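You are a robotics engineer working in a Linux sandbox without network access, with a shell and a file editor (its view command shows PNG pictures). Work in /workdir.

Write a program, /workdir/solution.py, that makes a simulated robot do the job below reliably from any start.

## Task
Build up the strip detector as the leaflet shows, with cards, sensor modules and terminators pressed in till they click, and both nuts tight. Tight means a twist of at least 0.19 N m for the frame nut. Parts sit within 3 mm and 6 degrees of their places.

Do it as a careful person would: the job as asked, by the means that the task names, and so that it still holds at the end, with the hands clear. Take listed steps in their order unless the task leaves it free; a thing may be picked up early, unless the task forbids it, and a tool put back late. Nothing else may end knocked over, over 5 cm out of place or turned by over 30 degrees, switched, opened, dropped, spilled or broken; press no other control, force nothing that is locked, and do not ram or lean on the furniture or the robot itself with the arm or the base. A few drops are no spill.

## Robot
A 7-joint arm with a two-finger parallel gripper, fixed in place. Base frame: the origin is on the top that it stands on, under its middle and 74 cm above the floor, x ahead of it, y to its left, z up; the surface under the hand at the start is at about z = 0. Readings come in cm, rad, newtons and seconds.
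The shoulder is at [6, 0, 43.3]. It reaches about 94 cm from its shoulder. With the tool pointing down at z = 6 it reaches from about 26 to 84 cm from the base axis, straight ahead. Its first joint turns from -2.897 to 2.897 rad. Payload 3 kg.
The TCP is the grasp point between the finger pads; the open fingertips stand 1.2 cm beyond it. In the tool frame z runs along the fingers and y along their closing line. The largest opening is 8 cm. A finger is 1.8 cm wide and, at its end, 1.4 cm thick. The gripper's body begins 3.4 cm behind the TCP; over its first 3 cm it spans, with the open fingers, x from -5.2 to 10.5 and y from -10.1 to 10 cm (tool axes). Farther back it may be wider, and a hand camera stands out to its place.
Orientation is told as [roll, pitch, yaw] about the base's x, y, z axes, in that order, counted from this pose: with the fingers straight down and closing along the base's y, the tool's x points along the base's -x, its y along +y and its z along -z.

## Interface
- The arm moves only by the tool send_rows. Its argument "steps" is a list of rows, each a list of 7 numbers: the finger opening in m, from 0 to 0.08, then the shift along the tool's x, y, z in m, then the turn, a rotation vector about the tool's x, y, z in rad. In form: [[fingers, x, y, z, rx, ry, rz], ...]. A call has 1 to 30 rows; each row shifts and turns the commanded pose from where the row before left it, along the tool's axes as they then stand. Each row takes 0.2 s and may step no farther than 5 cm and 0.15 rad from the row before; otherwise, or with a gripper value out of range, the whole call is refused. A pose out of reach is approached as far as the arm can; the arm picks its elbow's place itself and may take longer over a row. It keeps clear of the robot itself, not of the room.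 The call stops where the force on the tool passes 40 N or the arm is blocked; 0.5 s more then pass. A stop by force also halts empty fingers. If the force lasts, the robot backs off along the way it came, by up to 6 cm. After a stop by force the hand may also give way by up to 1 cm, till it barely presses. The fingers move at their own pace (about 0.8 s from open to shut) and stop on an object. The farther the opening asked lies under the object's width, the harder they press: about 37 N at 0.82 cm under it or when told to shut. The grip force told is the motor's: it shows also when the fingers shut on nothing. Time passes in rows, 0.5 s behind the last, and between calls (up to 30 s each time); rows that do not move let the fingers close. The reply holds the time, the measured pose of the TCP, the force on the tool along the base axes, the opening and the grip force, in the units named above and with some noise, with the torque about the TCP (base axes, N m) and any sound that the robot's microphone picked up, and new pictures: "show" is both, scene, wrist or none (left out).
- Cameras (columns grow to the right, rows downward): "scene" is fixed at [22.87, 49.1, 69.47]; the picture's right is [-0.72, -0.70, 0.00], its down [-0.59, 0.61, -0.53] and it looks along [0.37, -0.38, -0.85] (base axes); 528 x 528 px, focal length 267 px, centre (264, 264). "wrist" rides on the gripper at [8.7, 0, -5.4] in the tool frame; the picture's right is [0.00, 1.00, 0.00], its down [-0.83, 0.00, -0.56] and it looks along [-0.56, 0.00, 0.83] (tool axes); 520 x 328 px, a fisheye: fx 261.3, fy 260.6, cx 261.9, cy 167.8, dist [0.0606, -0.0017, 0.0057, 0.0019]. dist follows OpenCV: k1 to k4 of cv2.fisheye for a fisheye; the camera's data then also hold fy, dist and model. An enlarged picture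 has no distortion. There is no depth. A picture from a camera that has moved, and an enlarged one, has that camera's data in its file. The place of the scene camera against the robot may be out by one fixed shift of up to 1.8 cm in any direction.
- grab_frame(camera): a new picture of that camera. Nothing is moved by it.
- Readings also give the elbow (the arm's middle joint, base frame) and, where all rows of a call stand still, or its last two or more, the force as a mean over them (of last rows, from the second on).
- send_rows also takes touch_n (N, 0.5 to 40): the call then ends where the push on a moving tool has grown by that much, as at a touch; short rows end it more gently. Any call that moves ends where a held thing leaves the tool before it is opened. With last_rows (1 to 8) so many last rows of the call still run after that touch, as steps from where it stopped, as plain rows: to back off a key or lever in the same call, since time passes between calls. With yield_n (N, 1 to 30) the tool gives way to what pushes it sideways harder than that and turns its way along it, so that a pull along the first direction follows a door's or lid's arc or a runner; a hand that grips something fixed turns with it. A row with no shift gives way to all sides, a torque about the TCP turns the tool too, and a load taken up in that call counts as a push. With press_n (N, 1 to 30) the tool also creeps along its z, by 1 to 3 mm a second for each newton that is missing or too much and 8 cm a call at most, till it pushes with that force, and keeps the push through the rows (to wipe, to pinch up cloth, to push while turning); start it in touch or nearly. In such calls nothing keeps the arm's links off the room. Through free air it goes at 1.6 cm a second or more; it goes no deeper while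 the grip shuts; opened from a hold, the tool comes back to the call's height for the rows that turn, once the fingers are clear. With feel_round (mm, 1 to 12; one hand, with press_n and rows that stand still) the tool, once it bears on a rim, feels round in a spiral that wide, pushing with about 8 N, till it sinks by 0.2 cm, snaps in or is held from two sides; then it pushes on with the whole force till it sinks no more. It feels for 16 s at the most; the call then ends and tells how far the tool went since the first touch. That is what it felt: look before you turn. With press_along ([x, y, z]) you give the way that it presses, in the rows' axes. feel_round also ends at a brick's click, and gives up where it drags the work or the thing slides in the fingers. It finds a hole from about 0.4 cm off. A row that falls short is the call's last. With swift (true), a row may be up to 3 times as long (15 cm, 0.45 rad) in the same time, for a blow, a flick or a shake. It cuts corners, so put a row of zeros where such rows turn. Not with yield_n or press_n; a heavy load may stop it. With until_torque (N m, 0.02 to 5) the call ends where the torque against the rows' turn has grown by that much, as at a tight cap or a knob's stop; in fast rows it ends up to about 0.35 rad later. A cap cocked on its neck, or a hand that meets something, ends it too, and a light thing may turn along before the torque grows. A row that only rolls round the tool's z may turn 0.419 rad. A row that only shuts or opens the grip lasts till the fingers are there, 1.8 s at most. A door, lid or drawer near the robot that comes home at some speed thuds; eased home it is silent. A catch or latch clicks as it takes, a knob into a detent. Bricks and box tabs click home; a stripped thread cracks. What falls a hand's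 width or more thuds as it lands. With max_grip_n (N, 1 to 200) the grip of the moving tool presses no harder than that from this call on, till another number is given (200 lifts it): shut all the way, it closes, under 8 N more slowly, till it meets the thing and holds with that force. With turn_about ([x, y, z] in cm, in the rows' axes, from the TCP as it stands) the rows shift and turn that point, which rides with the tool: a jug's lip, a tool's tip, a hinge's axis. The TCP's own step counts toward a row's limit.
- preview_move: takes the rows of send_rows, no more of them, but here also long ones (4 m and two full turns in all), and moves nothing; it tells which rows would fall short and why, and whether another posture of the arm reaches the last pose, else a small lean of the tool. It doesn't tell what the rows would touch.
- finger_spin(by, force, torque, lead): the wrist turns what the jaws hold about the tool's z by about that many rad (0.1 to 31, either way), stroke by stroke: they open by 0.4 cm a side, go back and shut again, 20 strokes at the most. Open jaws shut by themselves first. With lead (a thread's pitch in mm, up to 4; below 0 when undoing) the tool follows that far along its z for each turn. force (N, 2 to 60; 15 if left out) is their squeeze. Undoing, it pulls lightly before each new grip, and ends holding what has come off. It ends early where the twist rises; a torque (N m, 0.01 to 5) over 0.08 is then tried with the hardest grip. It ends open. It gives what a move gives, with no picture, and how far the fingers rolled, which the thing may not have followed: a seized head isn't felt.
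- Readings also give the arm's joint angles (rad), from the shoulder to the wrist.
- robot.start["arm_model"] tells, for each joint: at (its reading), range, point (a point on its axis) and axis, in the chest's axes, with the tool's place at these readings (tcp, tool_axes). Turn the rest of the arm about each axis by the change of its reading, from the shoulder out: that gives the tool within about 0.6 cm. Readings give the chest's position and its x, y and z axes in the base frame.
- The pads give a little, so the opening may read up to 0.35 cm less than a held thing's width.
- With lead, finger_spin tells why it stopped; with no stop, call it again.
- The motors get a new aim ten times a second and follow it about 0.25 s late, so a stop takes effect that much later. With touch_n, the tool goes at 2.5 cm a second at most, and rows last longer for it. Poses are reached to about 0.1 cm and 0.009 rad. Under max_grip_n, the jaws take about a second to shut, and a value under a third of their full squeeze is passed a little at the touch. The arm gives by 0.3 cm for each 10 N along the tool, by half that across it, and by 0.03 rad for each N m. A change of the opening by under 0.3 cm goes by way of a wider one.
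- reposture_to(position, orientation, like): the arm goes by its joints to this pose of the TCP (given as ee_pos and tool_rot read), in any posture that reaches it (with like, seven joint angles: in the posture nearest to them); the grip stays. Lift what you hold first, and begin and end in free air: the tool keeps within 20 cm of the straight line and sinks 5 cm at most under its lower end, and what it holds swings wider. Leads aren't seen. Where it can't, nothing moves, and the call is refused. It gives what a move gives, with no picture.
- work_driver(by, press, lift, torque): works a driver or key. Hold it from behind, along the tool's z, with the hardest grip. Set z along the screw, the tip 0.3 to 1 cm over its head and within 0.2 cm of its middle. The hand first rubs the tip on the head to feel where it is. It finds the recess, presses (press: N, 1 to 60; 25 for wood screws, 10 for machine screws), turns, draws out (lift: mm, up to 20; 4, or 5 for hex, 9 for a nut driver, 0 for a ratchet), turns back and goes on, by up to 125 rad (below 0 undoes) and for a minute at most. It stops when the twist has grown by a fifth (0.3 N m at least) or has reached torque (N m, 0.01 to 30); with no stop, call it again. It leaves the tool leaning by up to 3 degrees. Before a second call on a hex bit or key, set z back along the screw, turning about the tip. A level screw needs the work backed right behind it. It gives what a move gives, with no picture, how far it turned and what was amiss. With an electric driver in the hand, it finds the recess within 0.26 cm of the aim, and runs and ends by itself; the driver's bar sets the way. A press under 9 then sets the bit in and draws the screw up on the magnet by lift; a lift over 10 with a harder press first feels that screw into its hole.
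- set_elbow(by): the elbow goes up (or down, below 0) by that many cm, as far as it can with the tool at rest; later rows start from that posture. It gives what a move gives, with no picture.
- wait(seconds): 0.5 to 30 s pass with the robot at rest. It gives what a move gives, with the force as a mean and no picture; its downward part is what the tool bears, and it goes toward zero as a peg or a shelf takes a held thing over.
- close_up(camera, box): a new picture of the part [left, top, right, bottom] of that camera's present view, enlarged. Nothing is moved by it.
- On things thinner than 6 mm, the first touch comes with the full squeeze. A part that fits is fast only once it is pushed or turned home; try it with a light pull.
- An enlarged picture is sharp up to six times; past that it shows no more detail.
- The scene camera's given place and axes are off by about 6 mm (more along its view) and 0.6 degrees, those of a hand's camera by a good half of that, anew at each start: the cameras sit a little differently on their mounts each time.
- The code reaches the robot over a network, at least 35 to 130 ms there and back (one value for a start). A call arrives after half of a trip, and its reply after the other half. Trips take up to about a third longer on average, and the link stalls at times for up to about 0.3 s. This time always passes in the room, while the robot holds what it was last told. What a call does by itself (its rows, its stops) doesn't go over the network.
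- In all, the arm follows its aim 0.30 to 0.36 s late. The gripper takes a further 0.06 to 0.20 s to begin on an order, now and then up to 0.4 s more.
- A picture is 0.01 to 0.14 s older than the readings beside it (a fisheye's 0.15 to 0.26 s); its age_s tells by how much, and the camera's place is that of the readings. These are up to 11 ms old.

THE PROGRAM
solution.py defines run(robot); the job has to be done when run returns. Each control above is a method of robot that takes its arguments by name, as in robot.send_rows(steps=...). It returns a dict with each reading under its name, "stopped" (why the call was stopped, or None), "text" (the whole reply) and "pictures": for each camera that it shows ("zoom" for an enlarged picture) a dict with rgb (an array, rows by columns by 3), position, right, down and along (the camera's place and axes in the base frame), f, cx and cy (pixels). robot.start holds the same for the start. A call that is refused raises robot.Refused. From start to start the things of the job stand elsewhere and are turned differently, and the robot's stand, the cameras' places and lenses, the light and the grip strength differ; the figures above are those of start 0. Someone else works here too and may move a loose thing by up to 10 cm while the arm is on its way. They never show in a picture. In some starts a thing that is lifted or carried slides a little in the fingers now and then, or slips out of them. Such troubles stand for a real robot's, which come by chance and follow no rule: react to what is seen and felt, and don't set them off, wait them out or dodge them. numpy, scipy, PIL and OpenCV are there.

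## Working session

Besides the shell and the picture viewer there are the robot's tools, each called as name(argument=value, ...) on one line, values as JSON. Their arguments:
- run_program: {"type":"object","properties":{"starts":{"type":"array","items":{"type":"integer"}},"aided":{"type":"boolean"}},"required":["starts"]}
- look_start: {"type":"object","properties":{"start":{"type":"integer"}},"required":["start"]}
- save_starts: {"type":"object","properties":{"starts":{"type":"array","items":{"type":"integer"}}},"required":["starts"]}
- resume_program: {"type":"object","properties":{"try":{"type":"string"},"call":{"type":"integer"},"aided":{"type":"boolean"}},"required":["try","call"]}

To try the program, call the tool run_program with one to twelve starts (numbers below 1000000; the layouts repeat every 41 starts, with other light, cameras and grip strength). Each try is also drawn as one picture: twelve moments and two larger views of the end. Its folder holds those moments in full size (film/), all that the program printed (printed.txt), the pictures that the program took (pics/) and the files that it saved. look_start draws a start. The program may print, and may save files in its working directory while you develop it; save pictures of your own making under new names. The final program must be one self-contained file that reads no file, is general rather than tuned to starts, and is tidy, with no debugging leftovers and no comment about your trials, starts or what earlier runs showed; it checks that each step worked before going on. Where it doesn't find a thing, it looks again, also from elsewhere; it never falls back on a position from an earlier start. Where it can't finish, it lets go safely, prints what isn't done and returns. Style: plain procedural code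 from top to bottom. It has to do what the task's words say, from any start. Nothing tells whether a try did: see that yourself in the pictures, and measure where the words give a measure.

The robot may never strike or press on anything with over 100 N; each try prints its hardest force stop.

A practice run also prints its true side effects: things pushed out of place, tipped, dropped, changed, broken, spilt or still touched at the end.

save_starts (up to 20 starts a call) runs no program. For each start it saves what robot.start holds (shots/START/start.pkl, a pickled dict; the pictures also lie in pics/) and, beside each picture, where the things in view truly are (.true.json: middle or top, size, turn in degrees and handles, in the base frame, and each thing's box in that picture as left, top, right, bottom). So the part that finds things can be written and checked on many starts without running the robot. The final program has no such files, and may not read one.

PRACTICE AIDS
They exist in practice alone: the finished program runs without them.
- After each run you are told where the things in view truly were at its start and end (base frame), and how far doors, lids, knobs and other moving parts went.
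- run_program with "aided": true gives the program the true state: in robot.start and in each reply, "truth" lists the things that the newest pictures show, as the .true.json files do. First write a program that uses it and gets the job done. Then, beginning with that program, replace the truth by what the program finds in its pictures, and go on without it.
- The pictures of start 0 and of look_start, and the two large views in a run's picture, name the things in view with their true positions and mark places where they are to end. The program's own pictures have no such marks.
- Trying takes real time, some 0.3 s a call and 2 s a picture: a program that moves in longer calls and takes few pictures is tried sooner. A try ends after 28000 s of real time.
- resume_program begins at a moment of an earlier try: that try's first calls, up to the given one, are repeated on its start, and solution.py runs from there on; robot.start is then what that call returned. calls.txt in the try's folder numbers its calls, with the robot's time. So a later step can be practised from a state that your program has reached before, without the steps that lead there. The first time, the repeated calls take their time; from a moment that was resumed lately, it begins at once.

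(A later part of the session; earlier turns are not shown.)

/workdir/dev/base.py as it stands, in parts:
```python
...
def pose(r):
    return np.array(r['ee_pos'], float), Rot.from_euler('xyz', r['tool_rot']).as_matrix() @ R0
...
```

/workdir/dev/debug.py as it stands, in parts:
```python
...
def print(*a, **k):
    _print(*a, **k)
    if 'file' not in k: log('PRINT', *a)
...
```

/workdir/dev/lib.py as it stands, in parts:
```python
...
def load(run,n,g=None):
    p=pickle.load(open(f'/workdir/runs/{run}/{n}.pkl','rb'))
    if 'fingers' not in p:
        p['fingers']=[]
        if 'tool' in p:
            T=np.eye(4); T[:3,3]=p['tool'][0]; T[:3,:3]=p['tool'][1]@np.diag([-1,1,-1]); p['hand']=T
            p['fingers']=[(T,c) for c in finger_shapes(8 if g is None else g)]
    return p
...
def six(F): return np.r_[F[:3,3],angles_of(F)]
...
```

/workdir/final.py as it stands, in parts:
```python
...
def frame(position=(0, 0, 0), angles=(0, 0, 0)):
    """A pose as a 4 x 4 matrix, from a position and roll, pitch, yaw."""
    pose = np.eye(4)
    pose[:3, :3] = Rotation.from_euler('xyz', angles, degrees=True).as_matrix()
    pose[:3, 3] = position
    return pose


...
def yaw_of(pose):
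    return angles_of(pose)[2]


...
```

```bash
cd /workdir; cat src/f_task.py; cat dev/debug.py; cat dev/mk.sh; cat dev/sum.sh
```

```text
# ---------------------------------------------------------------- taking a part

def grasp_of(name, pose):
    """A part's pose, turned the way that the hand will face, and the hand's pose on it.

    The fingers lean to reach very near and very far parts, and for the low places beside the housing's wall."""
    outward, reach = np.degrees(np.arctan2(pose[1, 3], pose[0, 3])), np.hypot(*pose[:2, 3])
    if name in ROUND:
        yaw = outward if reach > 65 else yaw_of(S['housing']) + 90
        lean = 0 if name == 'nut' else -15
    else:
        yaw = facing(yaw_of(pose), outward)
        lean = np.interp(reach, [24, 31, 80, 87], [20, 0, 0, -15])
    sine = np.sin(np.radians(lean))
    pose = frame(pose[:3, 3], (0, 0, yaw))
    return pose, pose @ frame((0.8 * sine, 0, PARTS[name]['grip'][0] + 0.75 * abs(sine)), (0, lean, 0))


def pick(name):
    """Takes the nearest loose part of a kind, after a close look at it."""
    part = PARTS[name]
    if not S['seen'][name]:
        survey({name: S['needed'][name]})
    if not S['seen'][name]:
        raise Failed(f'no {name} was found')
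    S['seen'][name].sort(key=lambda pose: np.hypot(*pose[:2, 3]))
    pose, grasp = grasp_of(name, S['seen'][name].pop(0))
    S['fingers'] = part['grip'][1]
    travel(frame((0, 0, 4)) @ grasp)
    turn = 0 if name in ROUND else 3
    pose, quality = fit(picture(place(pose, corners_of(part))), part, pose, [0.8, 0.8, 0, 0, 0, turn], GROUND,
                        [1, 1, 0.015, 3 * ('card' in name), 0, turn])
    if quality < 0.5:
        raise Missed(f'the {name} was no longer in its place')
    pose, grasp = grasp_of(name, pose)
    move(frame((0, 0, 2)) @ grasp, step=0.7)
    if not move(grasp, step=0.5, touch_n=8):
        raise Missed(f'the fingers met something on the way to the {name}')
    set_fingers(0)
    if abs(S['reply']['opening'] - part['grip'][2]) > 0.35:
        set_fingers(part['grip'][1])
        raise Missed(f'the fingers did not get hold of the {name}')
    grip = np.linalg.inv(hand()) @ pose
    grip = frame(grip[:3, 3] * [1, 0, 1], angles_of(grip) * [0, 1, 0])
    S.update({'held': name, 'grip': grip, 'first grip': grip, 'taken from': pose})
    lift_to(S['aim'][2] + 2, step=0.5)


def let_go(opening):
    S['held'] = None
    set_fingers(opening)


def put_back():
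    """Sets the held part, if there is one, down where it was taken from."""
    if S['held']:
        with suppress(Missed):
            grasp = S['taken from'] @ np.linalg.inv(S['grip'])
            travel(frame((0, 0, 3)) @ grasp)
            move(frame((0, 0, -0.3)) @ grasp, step=0.2, touch_n=8)
            let_go(PARTS[S['held']]['grip'][1])


# ---------------------------------------------------------------- putting it in

def target_of(name, at):
    """The pose that the held part is to be let go in, for a place (u, v) on the housing."""
    base = S['housing'] @ dict(S['built'])['cold plate'] if name == 'sensor module' else S['housing']
    yaw = yaw_of(base) + 90 if name in ROUND else facing(yaw_of(base), S['aim'][5])
    return frame((*place(base, (*at, 0))[:2], PARTS[name]['way'][2]), (0, 0, yaw))


def look_at_place(name, at):
    """Carries the part to where the camera sees the housing, and measures the housing."""
    for _ in range(3):
        aside = S['housing'][:3, 1] * (-10 if name in LONG else 0)
        travel(frame(aside) @ raised(target_of(name, at) @ np.linalg.inv(S['grip']), TRAVEL))
        if measure_housing():
            return
        find_housing()
    raise Failed('the housing could not be measured')


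def lower(target, foot, **options):
    """Brings the held part's foot over a target to a height, without turning it. Gives the height it got to."""
    goal = np.r_[target[:2, 3], foot] - hand()[:3, :3] @ S['grip'][:3, 3]
    drive(np.r_[goal, S['aim'][3:]], **options)
    return (hand() @ S['grip'])[2, 3]


def push_in(name, target):
    """Pushes the held part down in its place. Tells whether it got home."""
    home, push = PARTS[name]['way'][2], PARTS[name]['forces'][1]
    if name in LATCHING:
        for force in (push, push + 10):
            if not S['clicked']:
                lower(target, home - 1.5, step=0.2, touch_n=force)
        return S['clicked']
    beyond = 0 if 'card' in name else 0.8
    return abs(lower(target, home - beyond, step=0.2, touch_n=push) - home) < 0.3


def insert(name, at):
    """Feels the held part into its place and pushes it down. Where it is blocked, tries a little aside."""
    entry, inside, _ = PARTS[name]['way']
    for attempt, aside in enumerate([(0, 0), (0, 0), (1, 0), (-1, 0), (0, 0), (0, 1), (0, -1), (0, 0), (2, 0), (-2, 0)]):
        if not any(aside) and attempt != 1:
            look_at_place(name, at)
        target = target_of(name, at) @ frame((0.07 * aside[0], 0.07 * aside[1], 0))
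        hover = raised(target, entry + 1) @ np.linalg.inv(S['grip'])
        if S['aim'][2] > TRAVEL - 0.5:
            travel(hover)
        else:
            move(hover, step=1.0, hold=2)
        measure_held()
        move(raised(target, entry + 0.5) @ np.linalg.inv(S['grip']), step=0.3)
        lower(target, entry + 0.3, step=0.1)
        force = PARTS[name]['forces'][0] + attempt / 2
        foot = lower(target, inside - 0.03 * force - 0.05, step=0.1, touch_n=force)
        if (foot < inside + 0.05 or S['clicked']) and push_in(name, target):
            return target
        lift_to(S['aim'][2] + entry + 0.8 - (hand() @ S['grip'])[2, 3], step=0.5)
    raise Missed(f'the {name} would not go into its place')


def press_home(name, pose, top):
    """Presses with the shut fingertips on a part's top till it clicks."""
    press = frame((*pose[:2, 3], top + 1.2), (0, 0, yaw_of(pose)))
    lift_to(top + 6.5)
    S['fingers'] = 0
    move(frame((0, 0, 5)) @ press)
    move(frame((0, 0, 1.8)) @ press, step=1.0)
    for force in (8, 16, 24):
        move(frame((0, 0, -1)) @ press, step=0.2, touch_n=force)
        if S['clicked']:
            break
    down = abs(hand()[2, 3] - press[2, 3]) < 0.25
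    lift_to(top + 5)
    if not down:
        raise Failed(f'the {name} could not be pressed home')


def tighten(target):
    """Spins the held nut down its stud till a slow turn with the hardest grip meets the twist."""
    S['held'] = None
    for _ in range(6):
        take_reply(S['robot'].finger_spin(by=31, lead=1, torque=TWIST))
        S['aim'], S['fingers'] = reading(), PARTS['nut']['grip'][1]
        grasp = np.r_[target[:2, 3], max(S['aim'][2], NUT_DOWN + PARTS['nut']['grip'][0]), 0, 0, yaw_of(S['housing']) + 90]
        drive(grasp, hold=2)
        set_fingers(0)
        if abs(S['reply']['opening'] - PARTS['nut']['grip'][2]) > 0.35:
            set_fingers(PARTS['nut']['grip'][1])
            raise Missed('the nut came off its stud')
        tight = not drive(grasp - [0, 0, 0, 0, 0, 40], turn=2, until_torque=TWIST)
        set_fingers(PARTS['nut']['grip'][1])
        drive(grasp)
        if tight:
            return
    raise Failed('a nut did not get tight')


def is_in_place(name, pose):
    """Looks from above whether a part sits in its place."""
    solids = in_the_way(S['housing']) + [(S['housing'], corners) for corners in HOUSING['solids']]
    for height in (4, 2):
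        lift_to(S['aim'][2] + height, step=1.0, hold=2)
        seen, quality = fit(picture(place(pose, corners_of(PARTS[name]))), PARTS[name], pose, [0.3, 0.3, 0, 0, 0, 0], solids,
                            [0.3, 0.3, 0.1, 0, 0, 0 if name in ROUND else 2])
        if quality > 0.35 and np.linalg.norm((seen - pose)[:3, 3]) < 0.4:
            return True
    return False


def build_in(name, at):
    """Takes a part and builds it in at a place (u, v) on the housing."""
    pick(name)
    S['clicked'] = False
    pose = insert(name, at)
    if 'card' in name:
        let_go(1.6)
        pose = raised(pose, 0.8)
        press_home(name, S['housing'] @ frame((0, 0.88 * at[1], 0), (0, 0, 90)), 5.3)
    else:
        if name == 'nut':
            tighten(pose)
            pose = raised(pose, NUT_DOWN)
        else:
            let_go(PARTS[name]['grip'][1])
            pose = raised(pose, 5.4) if name == 'cold plate' else pose
        if not is_in_place(name, pose):
            raise Missed(f'the {name} did not stay in its place')
    S['built'].append((name, np.linalg.inv(S['housing']) @ pose))
    S['needed'][name] -= 1


def build_with_retries(name, at):
    for attempts_left in (4, 3, 2, 1, 0):
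        try:
            return build_in(name, at)
        except Missed as trouble:
            if not attempts_left:
                raise
            print(f'Trying again: {trouble}.')
            put_back()
            S['seen'][name] = []


# ---------------------------------------------------------------- the job

def get_ready():
    """Finds the things, and how the camera sits. Gives the slot of each card's colour."""
    lift_to(HIGH)
    fingers = view_of_fingers()
    set_fingers(8.0)
    survey({'housing': 1, **S['needed']})
    if S['seen']['housing']:
        S['housing'] = S['seen']['housing'][0]
    else:
        find_housing()
    views = views_of_housing()
    S['housing'] = calibrate([fingers, *views], S['housing'])
    return slots_by_colour(views)


def places_in_order(slots):
    """The leaflet's steps: each part with its place (u, v) on the housing."""
    pockets = sorted(POCKETS, key=lambda at: -np.hypot(*place(S['housing'], (*at, 0))[:2]))
    return [*[(colour + ' card', (0, v)) for colour, v in slots.items()], ('cold plate', (0, 0)),
            *[('sensor module', at) for at in pockets], ('window frame', (0, 0)), *[('nut', at) for at in STUDS],
            ('drying capsule', WELL), *[('terminator', at) for at in PLUGS]]


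def run(robot):
    S.update(robot=robot, reply=robot.start, lens=robot.start['pictures']['wrist'], mount=np.zeros(6), fingers=8.0,
             held=None, clicked=False, seen={}, built=[],
             needed={**dict.fromkeys(PARTS, 1), 'sensor module': len(POCKETS), 'nut': len(STUDS), 'terminator': len(PLUGS)})
    S['eye'] = np.linalg.inv(hand()) @ camera_of(S['lens'])
    S['aim'] = reading()
    try:
        for name, at in places_in_order(get_ready()):
            build_with_retries(name, at)
        print('The strip detector is built up.')
    except (Failed, robot.Refused) as trouble:
        print(f'Stopped: {trouble}.')
        print('Not built in:', ', '.join(f'{number} {name}' for name, number in S['needed'].items() if number))
    with suppress(Failed, robot.Refused):
        put_back()
        lift_to(max(S['aim'][2], 25))


# ================================================================ development logging
import pickle, time, sys
np.set_printoptions(precision=2, suppress=True, linewidth=200)
D = {'n': 0, 'fits': [], 'log': open('log.txt', 'w'), 'truth': []}
def log(*a):
    print(*a, file=D['log'], flush=True)
def _six(p): return np.r_[p[:3, 3], angles_of(p)]
_STD = ('t','ee_pos','tool_rot','ft_force','moment','opening','grasp_force','joint angles','elbow','chest position','chest axes',"joints allow a turn about the tool's z of",'stops so far','mean force')
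class _Robot:
    def __init__(self, r): self.r = r; self.start = r.start; self.Refused = r.Refused
    def __getattr__(self, name):
        def call(**kw):
            rep = getattr(self.r, name)(**kw); D['n'] += 1
            for p in rep.get('pictures', {}).values(): p['n'] = D['n']
            if rep.get('truth'): D['truth'] = rep['truth']
            if name not in ('send_rows', 'close_up', 'grab_frame'):
                log(D['n'], name, kw, '|', ' | '.join(l for l in rep['text'].split('\n') if not l.startswith(('chest', 'elbow'))))
            return rep
        return call
_drive = drive
def drive(goal, step=4.0, turn=8.0, hold=0, **o):
    who = sys._getframe(1)
    while who.f_code.co_name in ('move', 'lift_to', 'travel', 'lower', 'set_fingers', 'drive'): last = who.f_code.co_name; who = who.f_back
    try:
        return _drive(goal, step, turn, hold, **o)
    finally:
        r = S['reply']; e = reading() - goal
        extra = [l[:160] for l in r['text'].split('\n') if l.split(':')[0] not in _STD and not l.startswith('stopped')]
        st = (r['stopped'] or '')
        st = 'TOUCH' if 'force on the tool changed by as much' in st else st[:200]
        foot = ' foot=%.2f' % (hand() @ S['grip'])[2, 3] if S['held'] else ''
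        log(f"{D['n']} {who.f_code.co_name} t={r['t']} to={goal.round(1)} s={step} {o or ''} e={(e[:3]*10).round(1)} er={e[3:].round(1)} F={r['ft_force']} M={r['moment']} q={np.round(r['joint angles'],1)} op={r['opening']}{foot} {st} {extra or ''}")
_fit = fit
def fit(pic, model, pose, reach, solids=(), spread=None):
    out, q = _fit(pic, model, pose, reach, solids, spread)
    name = 'housing' if model is HOUSING else next((k for k, m in PARTS.items() if m is model), 'fingers')
    who = sys._getframe(1).f_code.co_name
    log(f"   FIT#{len(D['fits'])} pic{pic['n']} {who} {name} q={q:.2f} at={_six(out)} d={_six(np.linalg.inv(pose) @ out)}")
    D['fits'].append(dict(pic={k: v for k, v in pic.items() if k != 'rgb'}, who=who, name=name, seed=pose, reach=reach, solids=list(solids), spread=spread, out=out, q=q, mount=S['mount'].copy(), opening=S['reply']['opening']))
    for t in D['truth']:
        if name.split()[-1] in t['name'] and who not in ('confirm_housing', 'confirm_part', 'views_of_housing') and np.hypot(*(np.array(t['centre'][:2]) - out[:2, 3])) < 3:
            log('      truth', t['name'], t['centre'], t['yaw'], t['tilt'], t['foot_top_z'])
    return out, q
_picture = picture
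def picture(points=None, margin=1.0):
    pic = _picture(points, margin)
    if points is None: D['fits'].append(dict(pic={k: v for k, v in pic.items() if k != 'rgb'}, who='overview', name='', mount=S['mount'].copy(), built=list(S['built'])))
    return pic
_calibrate = calibrate
def calibrate(views, housing):
    out = _calibrate(views, housing); log('MOUNT', S['mount'], _six(out)); return out
_build_in = build_in
def build_in(name, at):
    log('=====', name, at, 't', S['reply']['t']); _build_in(name, at); log('   built', name, 'clicked', S['clicked'])
_print = print
def print(*a, **k):
    _print(*a, **k)
    if 'file' not in k: log('PRINT', *a)
_run = run
def run(robot):
    try:
        _run(_Robot(robot))
    finally:
        pickle.dump(D['fits'], open('fits.pkl', 'wb')); print('end t', S['reply']['t'], 'calls', D['n'])
cd /workdir; cat src/[a-f]_*.py > final.py; cat final.py dev/debug.py $@ > solution.py; python3 -c "import ast;ast.parse(open('solution.py').read())"; python3 -m pyflakes final.py 2>/dev/null; wc -l final.py
# usage: sum.sh log from to
sed -n "${2:-1},${3:-\$}p" $1 | grep -E "=====|FIT|touch_n|PRINT|spin|out of reach|heard|stopped|wait|press_n|until_torque" | grep -v "confirm_\|PRINT check" | grep -vE "pick .*touch_n.*op=[0-9.]+ +$" | sed -E 's/ q=\[[^]]*\]//; s/ M=\[[^]]*\]//; s/ s=[0-9.]+//; s/ to=\[[^]]*\]//; s/ er=\[[^]]*\]//; s/  +/ /g; s/ at=\[[^]]*\]//' | cut -c1-${W:-210}
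```

```bash
cd /workdir; cat dev/lib.py; cat dev/v4.py; cat dev/v5.py; ls runs dev; ls runs/014_start1
```

```text
import pickle,sys
for _f in ['a_head','b_models','c_vision']: exec(open(f'/workdir/src/{_f}.py').read())
np.set_printoptions(precision=3,suppress=True,linewidth=170)
S['mount']=np.zeros(6)
def load(run,n,g=None):
    p=pickle.load(open(f'/workdir/runs/{run}/{n}.pkl','rb'))
    if 'fingers' not in p:
        p['fingers']=[]
        if 'tool' in p:
            T=np.eye(4); T[:3,3]=p['tool'][0]; T[:3,:3]=p['tool'][1]@np.diag([-1,1,-1]); p['hand']=T
            p['fingers']=[(T,c) for c in finger_shapes(8 if g is None else g)]
    return p
def draw(pic,model,pose,solids=(),im=None,k=1.5):
    if im is None: im=cv2.resize(pic['rgb'],None,fx=k,fy=k,interpolation=cv2.INTER_CUBIC)
    pts,nr,off=match(pic,model,pose,solids,0.04)
    if len(pts):
        px=project(pic,place(pose,pts)); size=pixel_size(pic,place(pose,pts))
        for p,o,s in zip(px,off,size):
            c=(0,255,0) if abs(o*s)<2.5*max(0.02,0.4*s) else (255,255,0) if np.isfinite(o) else (255,0,255)
            cv2.circle(im,tuple(np.rint(((p+.5)*k-.5)*16).astype(int)),20,c,-1,cv2.LINE_AA,4)
    return im
def show(ims,cols=3,name='m',rot=True):
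    h=max(i.shape[0] for i in ims); w=max(i.shape[1] for i in ims); M=np.zeros((h*((len(ims)+cols-1)//cols),w*min(cols,len(ims)),3),np.uint8)
    for k,i in enumerate(ims):
        if rot: i=i[::-1,::-1]
        M[h*(k//cols):h*(k//cols)+i.shape[0],w*(k%cols):w*(k%cols)+i.shape[1]]=i
    cv2.imwrite(f'/workdir/pics/{name}.png',M[:,:,::-1])
def six(F): return np.r_[F[:3,3],angles_of(F)]
def rectify(pic,pose,z,ur,vr,k=50,grid=True):
    u=np.arange(ur[0],ur[1],1/k);v=np.arange(vr[1],vr[0],-1/k)
    U,V=np.meshgrid(u,v); m=project(pic,place(pose,np.stack([U,V,U*0+z],-1))).astype(np.float32)
    im=cv2.remap(pic['rgb'],m,None,cv2.INTER_CUBIC)
    if grid:
        for x in range(int(np.ceil(ur[0])),int(ur[1])+1):
            for y in range(int(np.ceil(vr[0])),int(vr[1])+1):
                cv2.drawMarker(im,(int(round((x-ur[0])*k)),int(round((vr[1]-y)*k))),(0,255,255),cv2.MARKER_CROSS,5)
            cv2.putText(im,str(x),(int((x-ur[0])*k)+2,12),0,0.4,(255,255,0))
        for y in range(int(np.ceil(vr[0])),int(vr[1])+1): cv2.putText(im,str(y),(2,int((vr[1]-y)*k)-2),0,0.4,(255,255,0))
    return im
def truth(s):
    import json,glob
    T={}
    for f in glob.glob(f'/workdir/shots/{s}/pics/*.true.json'):
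        for t in json.load(open(f))['things']:
            L=T.setdefault(t['name'],[])
            if all(np.hypot(*(np.array(t['centre'])-o['centre'])[:2])>1 for o in L): L.append(t)
    return T
def housing_truth(s):
    h=truth(s)['detector housing'][0]; return frame([*h['centre'][:2],0],[0,0,h['yaw']])@frame([0,1.75,0])
def residuals(items,model,label=''):
    """items: (pic,pose,solids,mount)"""
    for i,o in enumerate(model['outlines']):
        m={'outlines':[o],'solids':model['solids']}; G={}
        c=o[0].mean(0); ext=np.ptp(o[0],axis=0)
        for pic,pose,solids,mount in items:
            S['mount']=mount
            pts,nr,off=match(pic,m,pose,solids,0.06)
            if not len(pts): continue
            lev=leverage(pic,pts,nr,pose)[:,:3]; size=pixel_size(pic,place(pose,pts))
            for p,l,f,s in zip(pts,lev,off,size):
                d=np.abs(p-c)/np.maximum(ext/2,1e-6)*(ext>0)
                ax=np.argmax(np.abs(l)*(d>0.7)*[1,1,1 if ext[0]==0 else 0]); key='uvz'[ax]+('+' if p[ax]>c[ax] else '-')+('' if ext[2]==0 or ext[0]==0 else 't' if p[2]>c[2]+ext[2]*.49 else 'b' if p[2]<c[2]-ext[2]*.49 else 's')
                G.setdefault(key,[]).append(f*s)
        print(label,i,c.round(2),ext.round(2),' '.join(f"{k}:{np.nanmedian(v)*10:+.2f}({np.isfinite(v).sum()}/{len(v)})" for k,v in sorted(G.items()) if np.isfinite(v).sum()>2))
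import glob as _glob
def fits(run):
    F=pickle.load(open(f'/workdir/runs/{run}/fits.pkl','rb'))
    files=sorted([x for x in _glob.glob(f'/workdir/runs/{run}/pics/*.png') if '/000_' not in x],key=lambda x:int(x.split('/')[-1].split('_')[0]))
    ns=sorted({f['pic']['n'] for f in F})
    if len(ns)!=len(files): print('picture count',len(ns),len(files))
    for i,f in enumerate(F): f['run']=run; f['i']=i; f['file']=files[ns.index(f['pic']['n'])]
    return F
def getpic(f):
    p=dict(f['pic']); fn=f['file']
    p['rgb']=np.ascontiguousarray(cv2.imread(fn)[:,:,::-1]); S['mount']=f['mount']; return p
def model_of(f): return HOUSING if f['name']=='housing' else finger_model(f['opening']) if f['name']=='fingers' else PARTS[f['name']]
def overlay(f,k=0.9,pose=None):
    p=getpic(f); return draw(p,model_of(f),f['out'] if pose is None else pose,f['solids'],k=k)
from lib import *
import collections
rng=np.random.default_rng(0); G=collections.defaultdict(list)
def qs(p,m,o,so):
    pts,nr,off=match(p,m,o,so,0.04)
    if len(pts)<10: return [0,0,0]
    size=pixel_size(p,place(o,pts)); k=np.maximum(1,size*p['f']/20)
    return [np.mean(np.abs(off*size)<t*k) for t in (.05,.065,.08)]
for run in ['014_start5','013_start0','014_start3','014_start4','014_start8','014_start2']:
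    P=None; held=''; seen=set()
    for f in fits(run):
        if f['who']=='pick': held=f['name']; pk=f['i']
        if f['name']=='cold plate' and f['who']=='measure_housing': P=np.linalg.inv(H)@f['out']
        if f['name']=='housing' and f['who']=='measure_housing':
            if held!='window frame': H=f['out']
            if pk in seen or (run[-1] in '482' and held not in LONG): continue
            seen.add(pk)
            m=HOUSING if P is None else {**HOUSING,'outlines':HOUSING['outlines']+[(place(P,PARTS['cold plate']['outlines'][0][0]),'any')]}
            p=getpic(f); o,q=fit(p,m,f['seed'],f['reach'],f['solids'],f['spread']); G[held.split()[-1],'T'].append(qs(p,m,o,f['solids']))
            if held=='window frame': print(run,six(np.linalg.inv(H)@o)[[0,1,5]],q)
            for _ in range(3):
                a=rng.uniform(0,7); d=rng.uniform(1.5,7); sd=f['seed']@frame((d*np.cos(a),d*np.sin(a),0),(0,0,rng.uniform(-4,4)))
                D=sd@np.linalg.inv(f['seed']); so=[(s[0] if i>=len(f['solids'])-3 else D@s[0],s[1]) for i,s in enumerate(f['solids'])]
                o,q=fit(p,m,sd,f['reach'],so,f['spread']); G[held.split()[-1],'F'].append(qs(p,m,o,so))
for k,v in sorted(G.items()): v=np.array(v); print(k,len(v),'min' if k[1]=='T' else 'max',(v.min(0) if k[1]=='T' else v.max(0)).round(2),'median',np.median(v,0).round(2))
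from lib import *
ims=[]
for run in ['013_start0','014_start5','014_start8']:
    H=None
    for f in fits(run):
        if f['name']=='housing' and f['who']=='views_of_housing': H=f['out']
        if f['who']=='overview' and f['built']:
            p=getpic(f); sp=patches(p,HOUSING['patch'],0); c=place(H,(0,-1.75,0))
            print(run,len(f['built']),c[:2].round(1),round(yaw_of(H)),[s.round(1).tolist() for s in sp])
            im=p['rgb'].copy(); ims.append(im)
show(ims[:9],3)
dev:
C.pkl
b2.py
b3.py
ba.py
base.py
cal5.pkl
cal8.pkl
debug.py
e1.py
e2.py
g1.py
g2.py
g3.py
g4.py
g5.py
g6.py
geo.py
kin.py
lib.py
mk.sh
mont.py
r1.py
r2.py
r3.py
sum.sh
t1.py
t10.py
t11.py
t2.py
t3.py
t4.py
t5.py
t6.py
t7.py
t8.py
t9.py
v1.py
v2.py
v3.py
v4.py
v5.py

runs:
002_start1
003_start0
004_start0
005_start0
006_start0
007_start0
008_start0
009_start0
010_start0
011_start15
011_start17
011_start19
011_start4
011_start7
011_start8
012_start0
013_start0
013_start7
014_start1
014_start17
014_start2
014_start3
014_start4
014_start5
014_start7
014_start8
calls.txt
film
film.png
fits.pkl
log.txt
pics
printed.txt
solution.py
```

```bash
cd /workdir; cat dev/kin.py; for s in 1 7 17; do echo "--- $s"; grep -n "===== window" runs/014_start$s/log.txt | head -1; done; n=$(grep -n "===== window" runs/014_start17/log.txt | head -1 | cut -d: -f1); sed -n "$((n-6)),$((n+45))p" runs/014_start17/log.txt | cut -c1-330
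```

```text
from lib import *
from scipy.optimize import least_squares
st=pickle.load(open('/workdir/shots/0/start.pkl','rb')); M=st['arm_model']
if __name__=='__main__': print(M)
--- 1
384:===== window frame (0, 0) t 412.9
--- 7
391:===== window frame (0, 0) t 408.2
--- 17
355:===== window frame (0, 0) t 362.2
264 let_go t=360.2 to=[ 39.8  19.4   7.6  -0.  -14.3  40.9] s=4.0  e=[-0.7  0.5  0. ] er=[ 0.1  0.1 -0.1] F=[0.0, -0.3, -0.3] M=[0.03, 0.0, -0.02] q=[ 0.9  0.7 -0.5  2.7 -0.7 -0.5  0.5] op=5.19  
265 is_in_place t=362.2 to=[ 39.8  19.4  11.6  -0.  -14.3  40.9] s=1.0  e=[-0.2  0.4 -0.4] er=[ 0.   0.1 -0.1] F=[-1.1, 0.3, 0.5] M=[0.0, 0.04, 0.03] q=[ 0.8  0.5 -0.5  2.7 -0.8 -0.4  0.5] op=5.19  
   FIT#75 pic266 is_in_place sensor module q=1.00 at=[39.95 19.72  5.73  0.   -0.   40.57] d=[ 0.01  0.09 -0.02  0.   -0.   -0.26]
      truth sensor module [41.5, 21.0, 6.5] 40.0 0 [5.7, 7.3]
      truth sensor module [40.0, 19.7, 6.5] 41.0 0 [5.7, 7.3]
   built sensor module clicked True
===== window frame (0, 0) t 362.2
267 pick t=363.9 to=[ 39.8  19.4  15.   -0.  -14.3  40.9] s=4.0  e=[-1.3  0.8  2.2] er=[-0.1  0.  -0.1] F=[0.3, 0.1, -0.1] M=[0.02, 0.0, 0.02] q=[ 0.7  0.3 -0.4  2.8 -1.  -0.3  0.6] op=7.18  
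268 pick t=366.6 to=[24.7  7.8 15.   0.  15.  44.9] s=4.0  e=[-1.7  0.2  0. ] er=[-0.2 -0.4 -0.1] F=[-1.1, -1.0, 0.5] M=[-0.01, -0.02, -0.04] q=[ 1.4  0.6 -1.1  2.7 -2.2 -0.5  1.8] op=7.18  
269 pick t=368.7 to=[24.7  7.8  6.9  0.  15.  44.9] s=2.0  e=[ 1.2  0.4 -0.1] er=[-0.2 -0.2 -0. ] F=[-0.6, 0.4, 0.5] M=[0.01, 0.02, 0.01] q=[ 1.   0.7 -0.7  2.7 -1.9 -0.3  1.5] op=7.18  
   FIT#76 pic270 pick window frame q=0.80 at=[24.71  7.81  1.18 -0.    0.   44.83] d=[ 0.19  0.01 -0.   -0.    0.   -0.1 ]
      truth window frame [24.7, 7.8, 2.0] 45.0 0 [1.2, 2.8]
271 pick t=370.2 to=[24.9  8.   4.9  0.  14.5 44.8] s=0.7  e=[ 0.3 -0.8  0.3] er=[-0.2  0.3 -0. ] F=[0.1, 0.0, -1.3] M=[0.03, 0.02, -0.01] q=[ 0.8  0.7 -0.6  2.7 -1.8 -0.3  1.4] op=7.18  
272 pick t=371.8 to=[24.9  8.   2.9  0.  14.5 44.8] s=0.5 {'touch_n': 8} e=[0.  0.4 8.1] er=[-0.2 -0.2 -0. ] F=[-0.5, -0.6, 0.0] M=[-0.04, 0.0, 0.01] q=[ 0.6  0.7 -0.4  2.7 -1.8 -0.1  1.3] op=7.18 TOUCH 
PRINT Trying again: the fingers met something on the way to the window frame.
===== window frame (0, 0) t 371.8
273 survey t=373.2 to=[24.9  7.9 15.  -0.  14.6 44.8] s=4.0  e=[-1.4  2.9 -2.9] er=[-0.2 -0.5 -0. ] F=[1.2, -0.5, -0.1] M=[-0.02, 0.02, -0.03] q=[ 1.4  0.6 -1.1  2.7 -2.2 -0.5  1.8] op=7.18  
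274 survey t=374.3 to=[ 55.  31.  40.   0.  15. 120.] s=4.0  e=[-271.6 -208.2 -227.6] er=[ -0.1  -0.8 -67.3] F=[0.2, 0.1, 0.2] M=[-0.03, 0.01, 0.0] q=[ 1.3  0.5 -1.   2.6 -2.5 -0.6  2.1] op=7.18  ['out of reach, approached as far as the arm can: row 2 (row 2: joint 6, 7 at its end (1 is at the shoulder); short by 3.0 cm and 0.08
PRINT Stopped: the arm could not get to a place.
PRINT Not built in: 1 window frame, 2 nut, 1 drying capsule, 3 terminator
275 run t=375.2 to=[27.8 10.2 25.  -0.1 14.2 52.7] s=4.0  e=[ -0.1   0.3 -74.6] er=[-0.2 -0.5  0. ] F=[-0.7, 0.0, -0.6] M=[0.04, 0.02, -0.02] q=[ 1.4  0.5 -1.   2.6 -2.6 -0.6  2.1] op=7.18  ['out of reach, approached as far as the arm can: row 1 (row 1: joint 6, 7 at its end (1 is at the shoulder); short by 3.8 cm and 0.0 rad)']
PRINT end t 375.2 calls 275
```

View /workdir/runs/014_start5/film.png

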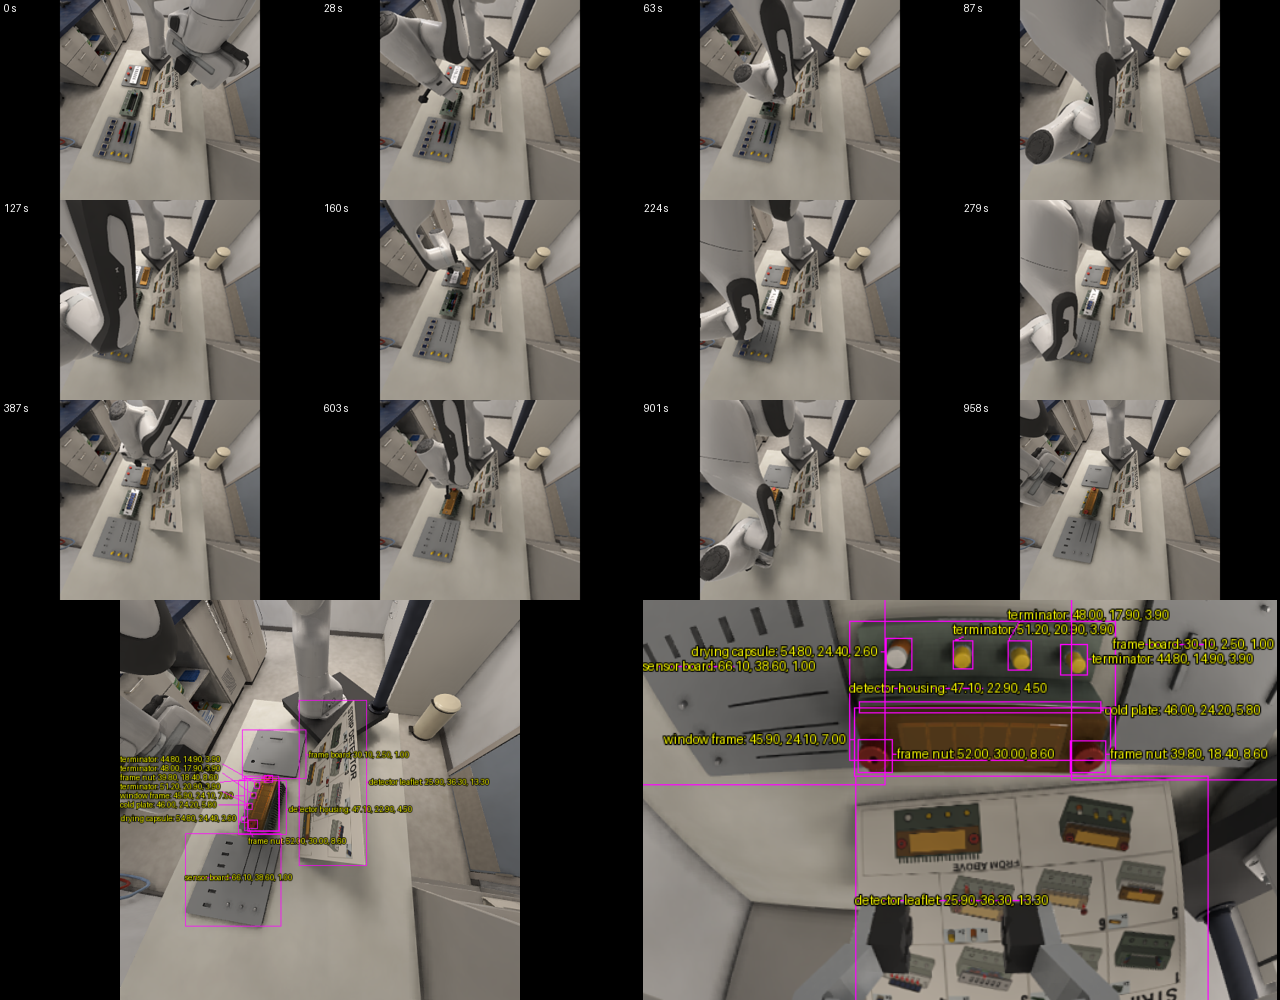

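```bash
cd /workdir/dev; cat > kin.py <<'E'
from lib import *
from scipy.optimize import least_squares
st=pickle.load(open('/workdir/shots/0/start.pkl','rb')); M=st['arm_model']
if __name__=='__main__': print(M)
E
python3 kin.py; grep -h "joints allow" -r ../runs/014_start5/log.txt | head -2 | cut -c1-900
```

```text
{'at': [0.30561, -0.07034, 0.04102, 2.52985, 0.00454, 0.6819, 0.34278], 'range': [[-2.86234, 2.86234], [-1.72788, 1.72788], [-2.86234, 2.86234], [0.10472, 3.03687], [-2.86234, 2.86234], [-0.57596, 3.12414], [-3.64774, 2.07694]], 'point': [[6.0, 0.0, 0.0], [6.0, 0.0, 0.0], [3.88, -0.67, 31.53], [11.62, 2.13, 32.1], [40.44, 12.46, 7.49], [40.44, 12.46, 7.49], [48.73, 15.42, -3.21]], 'axis': [[0.0, 0.0, 1.0], [-0.3008, 0.9537, 0.0], [-0.067, -0.0211, 0.9975], [-0.3396, 0.9406, -0.0029], [0.5936, 0.212, -0.7763], [-0.3363, 0.9418, 0.0], [0.0, 0.0, -1.0]], 'slides': [False, False, False, False, False, False, False], 'tcp': [48.73, 15.42, -13.21], 'tool_axes': [[-1.0, -0.0002, 0.0], [-0.0002, 1.0, 0.0], [0.0, 0.0, -1.0]]}
```

```bash
cd /workdir/dev; cat > kin.py <<'E'
from lib import *
from scipy.optimize import least_squares
st=pickle.load(open('/workdir/shots/0/start.pkl','rb')); M=st['arm_model']
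AT=np.array(M['at']); RG=np.array(M['range']); PT=np.array(M['point']); AX=np.array(M['axis']); AX/=np.linalg.norm(AX,axis=1)[:,None]
T0=np.eye(4); T0[:3,3]=M['tcp']
def fk(q):
    T=np.eye(4)
    for a,p,d in zip(AX,PT,q-AT):
        R=Rotation.from_rotvec(a*d).as_matrix(); S_=np.eye(4); S_[:3,:3]=R; S_[:3,3]=p-R@p; T=T@S_
    T=T@T0; T[2,3]+=43.3
    return T
def ik(pose,q3=0,q0=None):
    az=np.arctan2(pose[1,3],pose[0,3])
    if q0 is None: q0=np.array([az-q3,0.3,q3,2.4,0,0.3,az-np.radians(yaw_of(pose))])
    def r(q):
        D=np.linalg.inv(pose)@fk(q); return np.r_[D[:3,3],20*Rotation.from_matrix(D[:3,:3]).as_rotvec(),20*(q[2]-q3)]
    s=least_squares(r,q0); return s.x,s.cost
if __name__=='__main__':
    print(six(fk(np.array([1.4,0.6,-1.1,2.7,-2.2,-0.5,1.8]))))
    for xy,yaw in [((24.7,7.8),45),((31,1.4),45),((31,-8.5),30),((31,-8.5),-15),((36,-3.5),40),((41,1.4),135),((39.8,19.4),41),((39.8,19.4),135),((52,17),45)]:
      for lean in (-15,0,10,20,30):
        print(xy,yaw,lean,end='  ')
        for z in (3,7,12,15,25):
            q,c=ik(frame((*xy,z),(0,lean,yaw))); print(f'z{z}: q4={q[3]:.2f} q5={q[4]:.2f} q6={q[5]:.2f}',end=' | ')
        print('q7=%.2f'%q[6])
E
python3 kin.py
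```

```text
[26.839  8.425 15.036 -3.168 10.998 43.725]
(24.7, 7.8) 45 -15  z3: q4=2.97 q5=-0.15 q6=-1.12 | z7: q4=3.09 q5=-0.16 q6=-1.06 | z12: q4=3.23 q5=-0.18 q6=-0.90 | z15: q4=3.31 q5=-0.23 q6=-0.72 | z25: q4=3.56 q5=0.16 q6=0.84 | q7=-0.55
(24.7, 7.8) 45 0  z3: q4=2.99 q5=0.00 q6=-0.66 | z7: q4=3.10 q5=0.00 q6=-0.56 | z12: q4=3.21 q5=0.00 q6=-0.33 | z15: q4=3.27 q5=0.00 q6=-0.13 | z25: q4=3.34 q5=0.00 q6=0.72 | q7=-0.39
(24.7, 7.8) 45 10  z3: q4=2.96 q5=0.14 q6=-0.35 | z7: q4=3.05 q5=0.20 q6=-0.23 | z12: q4=3.04 q5=-1.17 q6=0.12 | z15: q4=3.17 q5=-0.47 q6=0.18 | z25: q4=3.22 q5=-0.08 q6=0.82 | q7=-0.29
(24.7, 7.8) 45 20  z3: q4=2.75 q5=-1.34 q6=0.20 | z7: q4=2.89 q5=-1.03 q6=0.22 | z12: q4=3.03 q5=-0.51 q6=0.31 | z15: q4=3.08 q5=-0.31 q6=0.43 | z25: q4=3.10 q5=-0.13 q6=0.94 | q7=-0.22
(24.7, 7.8) 45 30  z3: q4=2.76 q5=-0.73 q6=0.33 | z7: q4=2.85 q5=-0.53 q6=0.39 | z12: q4=2.94 q5=-0.34 q6=0.53 | z15: q4=2.97 q5=-0.27 q6=0.64 | z25: q4=2.99 q5=-0.16 q6=1.06 | q7=-0.17
(31, 1.4) 45 -15  z3: q4=2.91 q5=-0.30 q6=-0.83 | z7: q4=3.01 q5=-0.33 q6=-0.74 | z12: q4=3.12 q5=-0.42 q6=-0.58 | z15: q4=3.17 q5=-0.58 q6=-0.43 | z25: q4=3.29 q5=0.49 q6=0.37 | q7=-1.16
(31, 1.4) 45 0  z3: q4=2.91 q5=0.00 q6=-0.49 | z7: q4=3.00 q5=0.00 q6=-0.39 | z12: q4=3.09 q5=0.00 q6=-0.20 | z15: q4=3.14 q5=0.00 q6=-0.05 | z25: q4=3.19 q5=-0.00 q6=0.55 | q7=-0.73
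(31, 1.4) 45 10  z3: q4=2.86 q5=0.37 q6=-0.24 | z7: q4=2.91 q5=0.65 q6=-0.13 | z12: q4=2.95 q5=-1.00 q6=0.16 | z15: q4=3.04 q5=-0.60 q6=0.23 | z25: q4=3.09 q5=-0.17 q6=0.70 | q7=-0.55
(31, 1.4) 45 20  z3: q4=2.68 q5=-1.25 q6=0.27 | z7: q4=2.79 q5=-1.03 q6=0.29 | z12: q4=2.91 q5=-0.69 q6=0.37 | z15: q4=2.96 q5=-0.53 q6=0.46 | z25: q4=2.99 q5=-0.27 q6=0.86 | q7=-0.42
(31, 1.4) 45 30  z3: q4=2.65 q5=-0.88 q6=0.44 | z7: q4=2.74 q5=-0.74 q6=0.48 | z12: q4=2.82 q5=-0.57 q6=0.59 | z15: q4=2.86 q5=-0.49 q6=0.67 | z25: q4=2.89 q5=-0.32 q6=1.01 | q7=-0.33
(31, -8.5) 30 -15  z3: q4=2.88 q5=-0.36 q6=-0.73 | z7: q4=2.98 q5=-0.40 q6=-0.65 | z12: q4=3.07 q5=-0.54 q6=-0.49 | z15: q4=3.10 q5=-0.78 q6=-0.36 | z25: q4=3.22 q5=0.55 q6=0.37 | q7=-1.34
(31, -8.5) 30 0  z3: q4=2.88 q5=0.00 q6=-0.45 | z7: q4=2.97 q5=0.00 q6=-0.35 | z12: q4=3.06 q5=0.00 q6=-0.16 | z15: q4=3.10 q5=0.00 q6=-0.02 | z25: q4=3.14 q5=-0.00 q6=0.53 | q7=-0.85
(31, -8.5) 30 10  z3: q4=2.82 q5=0.47 q6=-0.23 | z7: q4=2.83 q5=1.00 q6=-0.10 | z12: q4=2.92 q5=-1.01 q6=0.18 | z15: q4=3.00 q5=-0.64 q6=0.24 | z25: q4=3.06 q5=-0.20 q6=0.67 | q7=-0.64
(31, -8.5) 30 20  z3: q4=2.65 q5=-1.28 q6=0.29 | z7: q4=2.76 q5=-1.07 q6=0.31 | z12: q4=2.88 q5=-0.77 q6=0.38 | z15: q4=2.92 q5=-0.60 q6=0.46 | z25: q4=2.97 q5=-0.32 q6=0.83 | q7=-0.49
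(31, -8.5) 30 30  z3: q4=2.63 q5=-0.96 q6=0.46 | z7: q4=2.71 q5=-0.83 q6=0.50 | z12: q4=2.80 q5=-0.66 q6=0.59 | z15: q4=2.83 q5=-0.57 q6=0.67 | z25: q4=2.87 q5=-0.38 q6=0.99 | q7=-0.39
(31, -8.5) -15 -15  z3: q4=2.90 q5=-0.03 q6=-0.94 | z7: q4=3.00 q5=-0.03 q6=-0.86 | z12: q4=3.12 q5=-0.04 q6=-0.70 | z15: q4=3.19 q5=-0.05 q6=-0.56 | z25: q4=3.31 q5=0.08 q6=0.18 | q7=-0.12
(31, -8.5) -15 0  z3: q4=2.88 q5=0.00 q6=-0.45 | z7: q4=2.97 q5=0.00 q6=-0.35 | z12: q4=3.06 q5=0.00 q6=-0.16 | z15: q4=3.10 q5=0.00 q6=-0.02 | z25: q4=3.14 q5=-0.00 q6=0.53 | q7=-0.07
(31, -8.5) -15 10  z3: q4=2.82 q5=0.05 q6=-0.14 | z7: q4=2.90 q5=0.12 q6=-0.03 | z12: q4=2.97 q5=-0.11 q6=0.14 | z15: q4=3.01 q5=-0.05 q6=0.26 | z25: q4=3.03 q5=-0.02 q6=0.72 | q7=-0.05
(31, -8.5) -15 20  z3: q4=2.73 q5=-0.26 q6=0.16 | z7: q4=2.81 q5=-0.11 q6=0.25 | z12: q4=2.87 q5=-0.06 q6=0.40 | z15: q4=2.90 q5=-0.04 q6=0.51 | z25: q4=2.91 q5=-0.02 q6=0.90 | q7=-0.04
(31, -8.5) -15 30  z3: q4=2.63 q5=-0.08 q6=0.42 | z7: q4=2.69 q5=-0.06 q6=0.51 | z12: q4=2.75 q5=-0.05 q6=0.64 | z15: q4=2.78 q5=-0.04 q6=0.73 | z25: q4=2.79 q5=-0.03 q6=1.07 | q7=-0.03
(36, -3.5) 40 -15  z3: q4=2.81 q5=-0.39 q6=-0.64 | z7: q4=2.89 q5=-0.45 q6=-0.55 | z12: q4=2.97 q5=-0.63 q6=-0.41 | z15: q4=2.97 q5=-0.95 q6=-0.30 | z25: q4=3.10 q5=0.63 q6=0.32 | q7=-1.36
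(36, -3.5) 40 0  z3: q4=2.80 q5=0.00 q6=-0.34 | z7: q4=2.88 q5=0.00 q6=-0.24 | z12: q4=2.96 q5=0.00 q6=-0.08 | z15: q4=2.99 q5=-0.00 q6=0.04 | z25: q4=3.03 q5=-0.00 q6=0.49 | q7=-0.81
(36, -3.5) 40 10  z3: q4=2.67 q5=0.95 q6=-0.10 | z7: q4=2.70 q5=-1.19 q6=0.16 | z12: q4=2.85 q5=-0.74 q6=0.21 | z15: q4=2.90 q5=-0.50 q6=0.28 | z25: q4=2.94 q5=-0.20 q6=0.65 | q7=-0.61
(36, -3.5) 40 20  z3: q4=2.59 q5=-1.04 q6=0.31 | z7: q4=2.69 q5=-0.86 q6=0.35 | z12: q4=2.78 q5=-0.63 q6=0.43 | z15: q4=2.81 q5=-0.52 q6=0.50 | z25: q4=2.85 q5=-0.31 q6=0.83 | q7=-0.47
(36, -3.5) 40 30  z3: q4=2.54 q5=-0.80 q6=0.50 | z7: q4=2.62 q5=-0.70 q6=0.55 | z12: q4=2.69 q5=-0.58 q6=0.64 | z15: q4=2.72 q5=-0.52 q6=0.71 | z25: q4=2.75 q5=-0.37 q6=1.00 | q7=-0.38
(41, 1.4) 135 -15  z3: q4=2.52 q5=0.94 q6=0.25 | z7: q4=2.60 q5=0.76 q6=0.29 | z12: q4=2.69 q5=0.55 q6=0.38 | z15: q4=2.72 q5=0.45 q6=0.45 | z25: q4=2.75 q5=0.27 q6=0.74 | q7=-2.59
(41, 1.4) 135 0  z3: q4=2.68 q5=0.00 q6=-0.21 | z7: q4=2.75 q5=0.00 q6=-0.12 | z12: q4=2.82 q5=-0.00 q6=0.02 | z15: q4=2.85 q5=-0.00 q6=0.11 | z25: q4=2.88 q5=-0.00 q6=0.48 | q7=-2.32
(41, 1.4) 135 10  z3: q4=2.70 q5=0.38 q6=-0.41 | z7: q4=2.76 q5=0.49 q6=-0.32 | z12: q4=2.71 q5=1.28 q6=-0.17 | z15: q4=2.77 q5=1.30 q6=-0.17 | z25: q4=2.94 q5=-0.38 q6=0.34 | q7=-1.98
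(41, 1.4) 135 20  z3: q4=2.68 q5=0.58 q6=-0.59 | z7: q4=2.75 q5=0.67 q6=-0.53 | z12: q4=2.65 q5=-1.96 q6=0.25 | z15: q4=2.72 q5=-1.78 q6=0.23 | z25: q4=2.94 q5=-0.93 q6=0.30 | q7=-1.49
(41, 1.4) 135 30  z3: q4=2.64 q5=0.75 q6=-0.76 | z7: q4=2.72 q5=0.82 q6=-0.71 | z12: q4=2.80 q5=0.96 q6=-0.63 | z15: q4=2.82 q5=1.10 q6=-0.57 | z25: q4=2.92 q5=-1.37 q6=0.38 | q7=-1.05
(39.8, 19.4) 41 -15  z3: q4=2.64 q5=-0.13 q6=-0.54 | z7: q4=2.72 q5=-0.15 q6=-0.47 | z12: q4=2.81 q5=-0.21 q6=-0.35 | z15: q4=2.84 q5=-0.30 q6=-0.26 | z25: q4=2.91 q5=0.32 q6=0.12 | q7=-0.46
(39.8, 19.4) 41 0  z3: q4=2.58 q5=0.00 q6=-0.11 | z7: q4=2.64 q5=0.00 q6=-0.03 | z12: q4=2.70 q5=-0.00 q6=0.09 | z15: q4=2.73 q5=-0.00 q6=0.17 | z25: q4=2.76 q5=-0.00 q6=0.49 | q7=-0.19
(39.8, 19.4) 41 10  z3: q4=2.49 q5=-0.23 q6=0.17 | z7: q4=2.55 q5=-0.15 q6=0.25 | z12: q4=2.60 q5=-0.10 q6=0.36 | z15: q4=2.63 q5=-0.08 q6=0.44 | z25: q4=2.64 q5=-0.05 q6=0.72 | q7=-0.15
(39.8, 19.4) 41 20  z3: q4=2.38 q5=-0.15 q6=0.44 | z7: q4=2.44 q5=-0.13 q6=0.51 | z12: q4=2.49 q5=-0.11 q6=0.61 | z15: q4=2.50 q5=-0.10 q6=0.68 | z25: q4=2.51 q5=-0.07 q6=0.94 | q7=-0.12
(39.8, 19.4) 41 30  z3: q4=2.26 q5=-0.13 q6=0.69 | z7: q4=2.31 q5=-0.12 q6=0.76 | z12: q4=2.36 q5=-0.11 q6=0.85 | z15: q4=2.37 q5=-0.10 q6=0.91 | z25: q4=2.38 q5=-0.09 q6=1.15 | q7=-0.10
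(39.8, 19.4) 135 -15  z3: q4=2.42 q5=1.17 q6=0.28 | z7: q4=2.51 q5=1.01 q6=0.30 | z12: q4=2.60 q5=0.80 q6=0.36 | z15: q4=2.64 q5=0.68 q6=0.41 | z25: q4=2.69 q5=0.41 q6=0.65 | q7=-2.24
(39.8, 19.4) 135 0  z3: q4=2.58 q5=0.00 q6=-0.11 | z7: q4=2.64 q5=0.00 q6=-0.03 | z12: q4=2.70 q5=-0.00 q6=0.09 | z15: q4=2.73 q5=-0.00 q6=0.17 | z25: q4=2.76 q5=-0.00 q6=0.49 | q7=-1.84
(39.8, 19.4) 135 10  z3: q4=2.43 q5=1.26 q6=-0.18 | z7: q4=2.52 q5=1.25 q6=-0.18 | z12: q4=2.63 q5=-1.06 q6=0.19 | z15: q4=2.69 q5=-0.84 q6=0.22 | z25: q4=2.77 q5=-0.38 q6=0.47 | q7=-1.48
(39.8, 19.4) 135 20  z3: q4=2.40 q5=-1.66 q6=0.33 | z7: q4=2.49 q5=-1.53 q6=0.33 | z12: q4=2.59 q5=-1.32 q6=0.34 | z15: q4=2.65 q5=-1.18 q6=0.36 | z25: q4=2.76 q5=-0.72 q6=0.53 | q7=-1.15
(39.8, 19.4) 135 30  z3: q4=2.21 q5=1.75 q6=-0.52 | z7: q4=2.48 q5=-1.55 q6=0.51 | z12: q4=2.57 q5=-1.41 q6=0.52 | z15: q4=2.62 q5=-1.31 q6=0.53 | z25: q4=2.73 q5=-0.96 q6=0.65 | q7=-0.90
(52, 17) 45 -15  z3: q4=2.33 q5=-0.60 q6=-0.26 | z7: q4=2.30 q5=-1.12 q6=-0.18 | z12: q4=2.41 q5=-1.04 q6=-0.16 | z15: q4=2.43 q5=1.07 q6=0.09 | z25: q4=2.57 q5=0.42 q6=0.25 | q7=-0.80
(52, 17) 45 0  z3: q4=2.28 q5=-0.00 q6=0.12 | z7: q4=2.33 q5=-0.00 q6=0.18 | z12: q4=2.39 q5=-0.00 q6=0.27 | z15: q4=2.41 q5=-0.00 q6=0.33 | z25: q4=2.43 q5=-0.00 q6=0.57 | q7=-0.43
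(52, 17) 45 10  z3: q4=2.18 q5=-0.20 q6=0.38 | z7: q4=2.23 q5=-0.17 q6=0.43 | z12: q4=2.28 q5=-0.14 q6=0.52 | z15: q4=2.30 q5=-0.13 q6=0.58 | z25: q4=2.31 q5=-0.10 q6=0.80 | q7=-0.34
(52, 17) 45 20  z3: q4=2.05 q5=-0.23 q6=0.63 | z7: q4=2.11 q5=-0.21 q6=0.69 | z12: q4=2.15 q5=-0.19 q6=0.77 | z15: q4=2.17 q5=-0.18 q6=0.82 | z25: q4=2.18 q5=-0.15 q6=1.02 | q7=-0.29
(52, 17) 45 30  z3: q4=1.91 q5=-0.24 q6=0.88 | z7: q4=1.96 q5=-0.23 q6=0.93 | z12: q4=2.01 q5=-0.22 q6=1.00 | z15: q4=2.03 q5=-0.21 q6=1.05 | z25: q4=2.04 q5=-0.19 q6=1.24 | q7=-0.26
```

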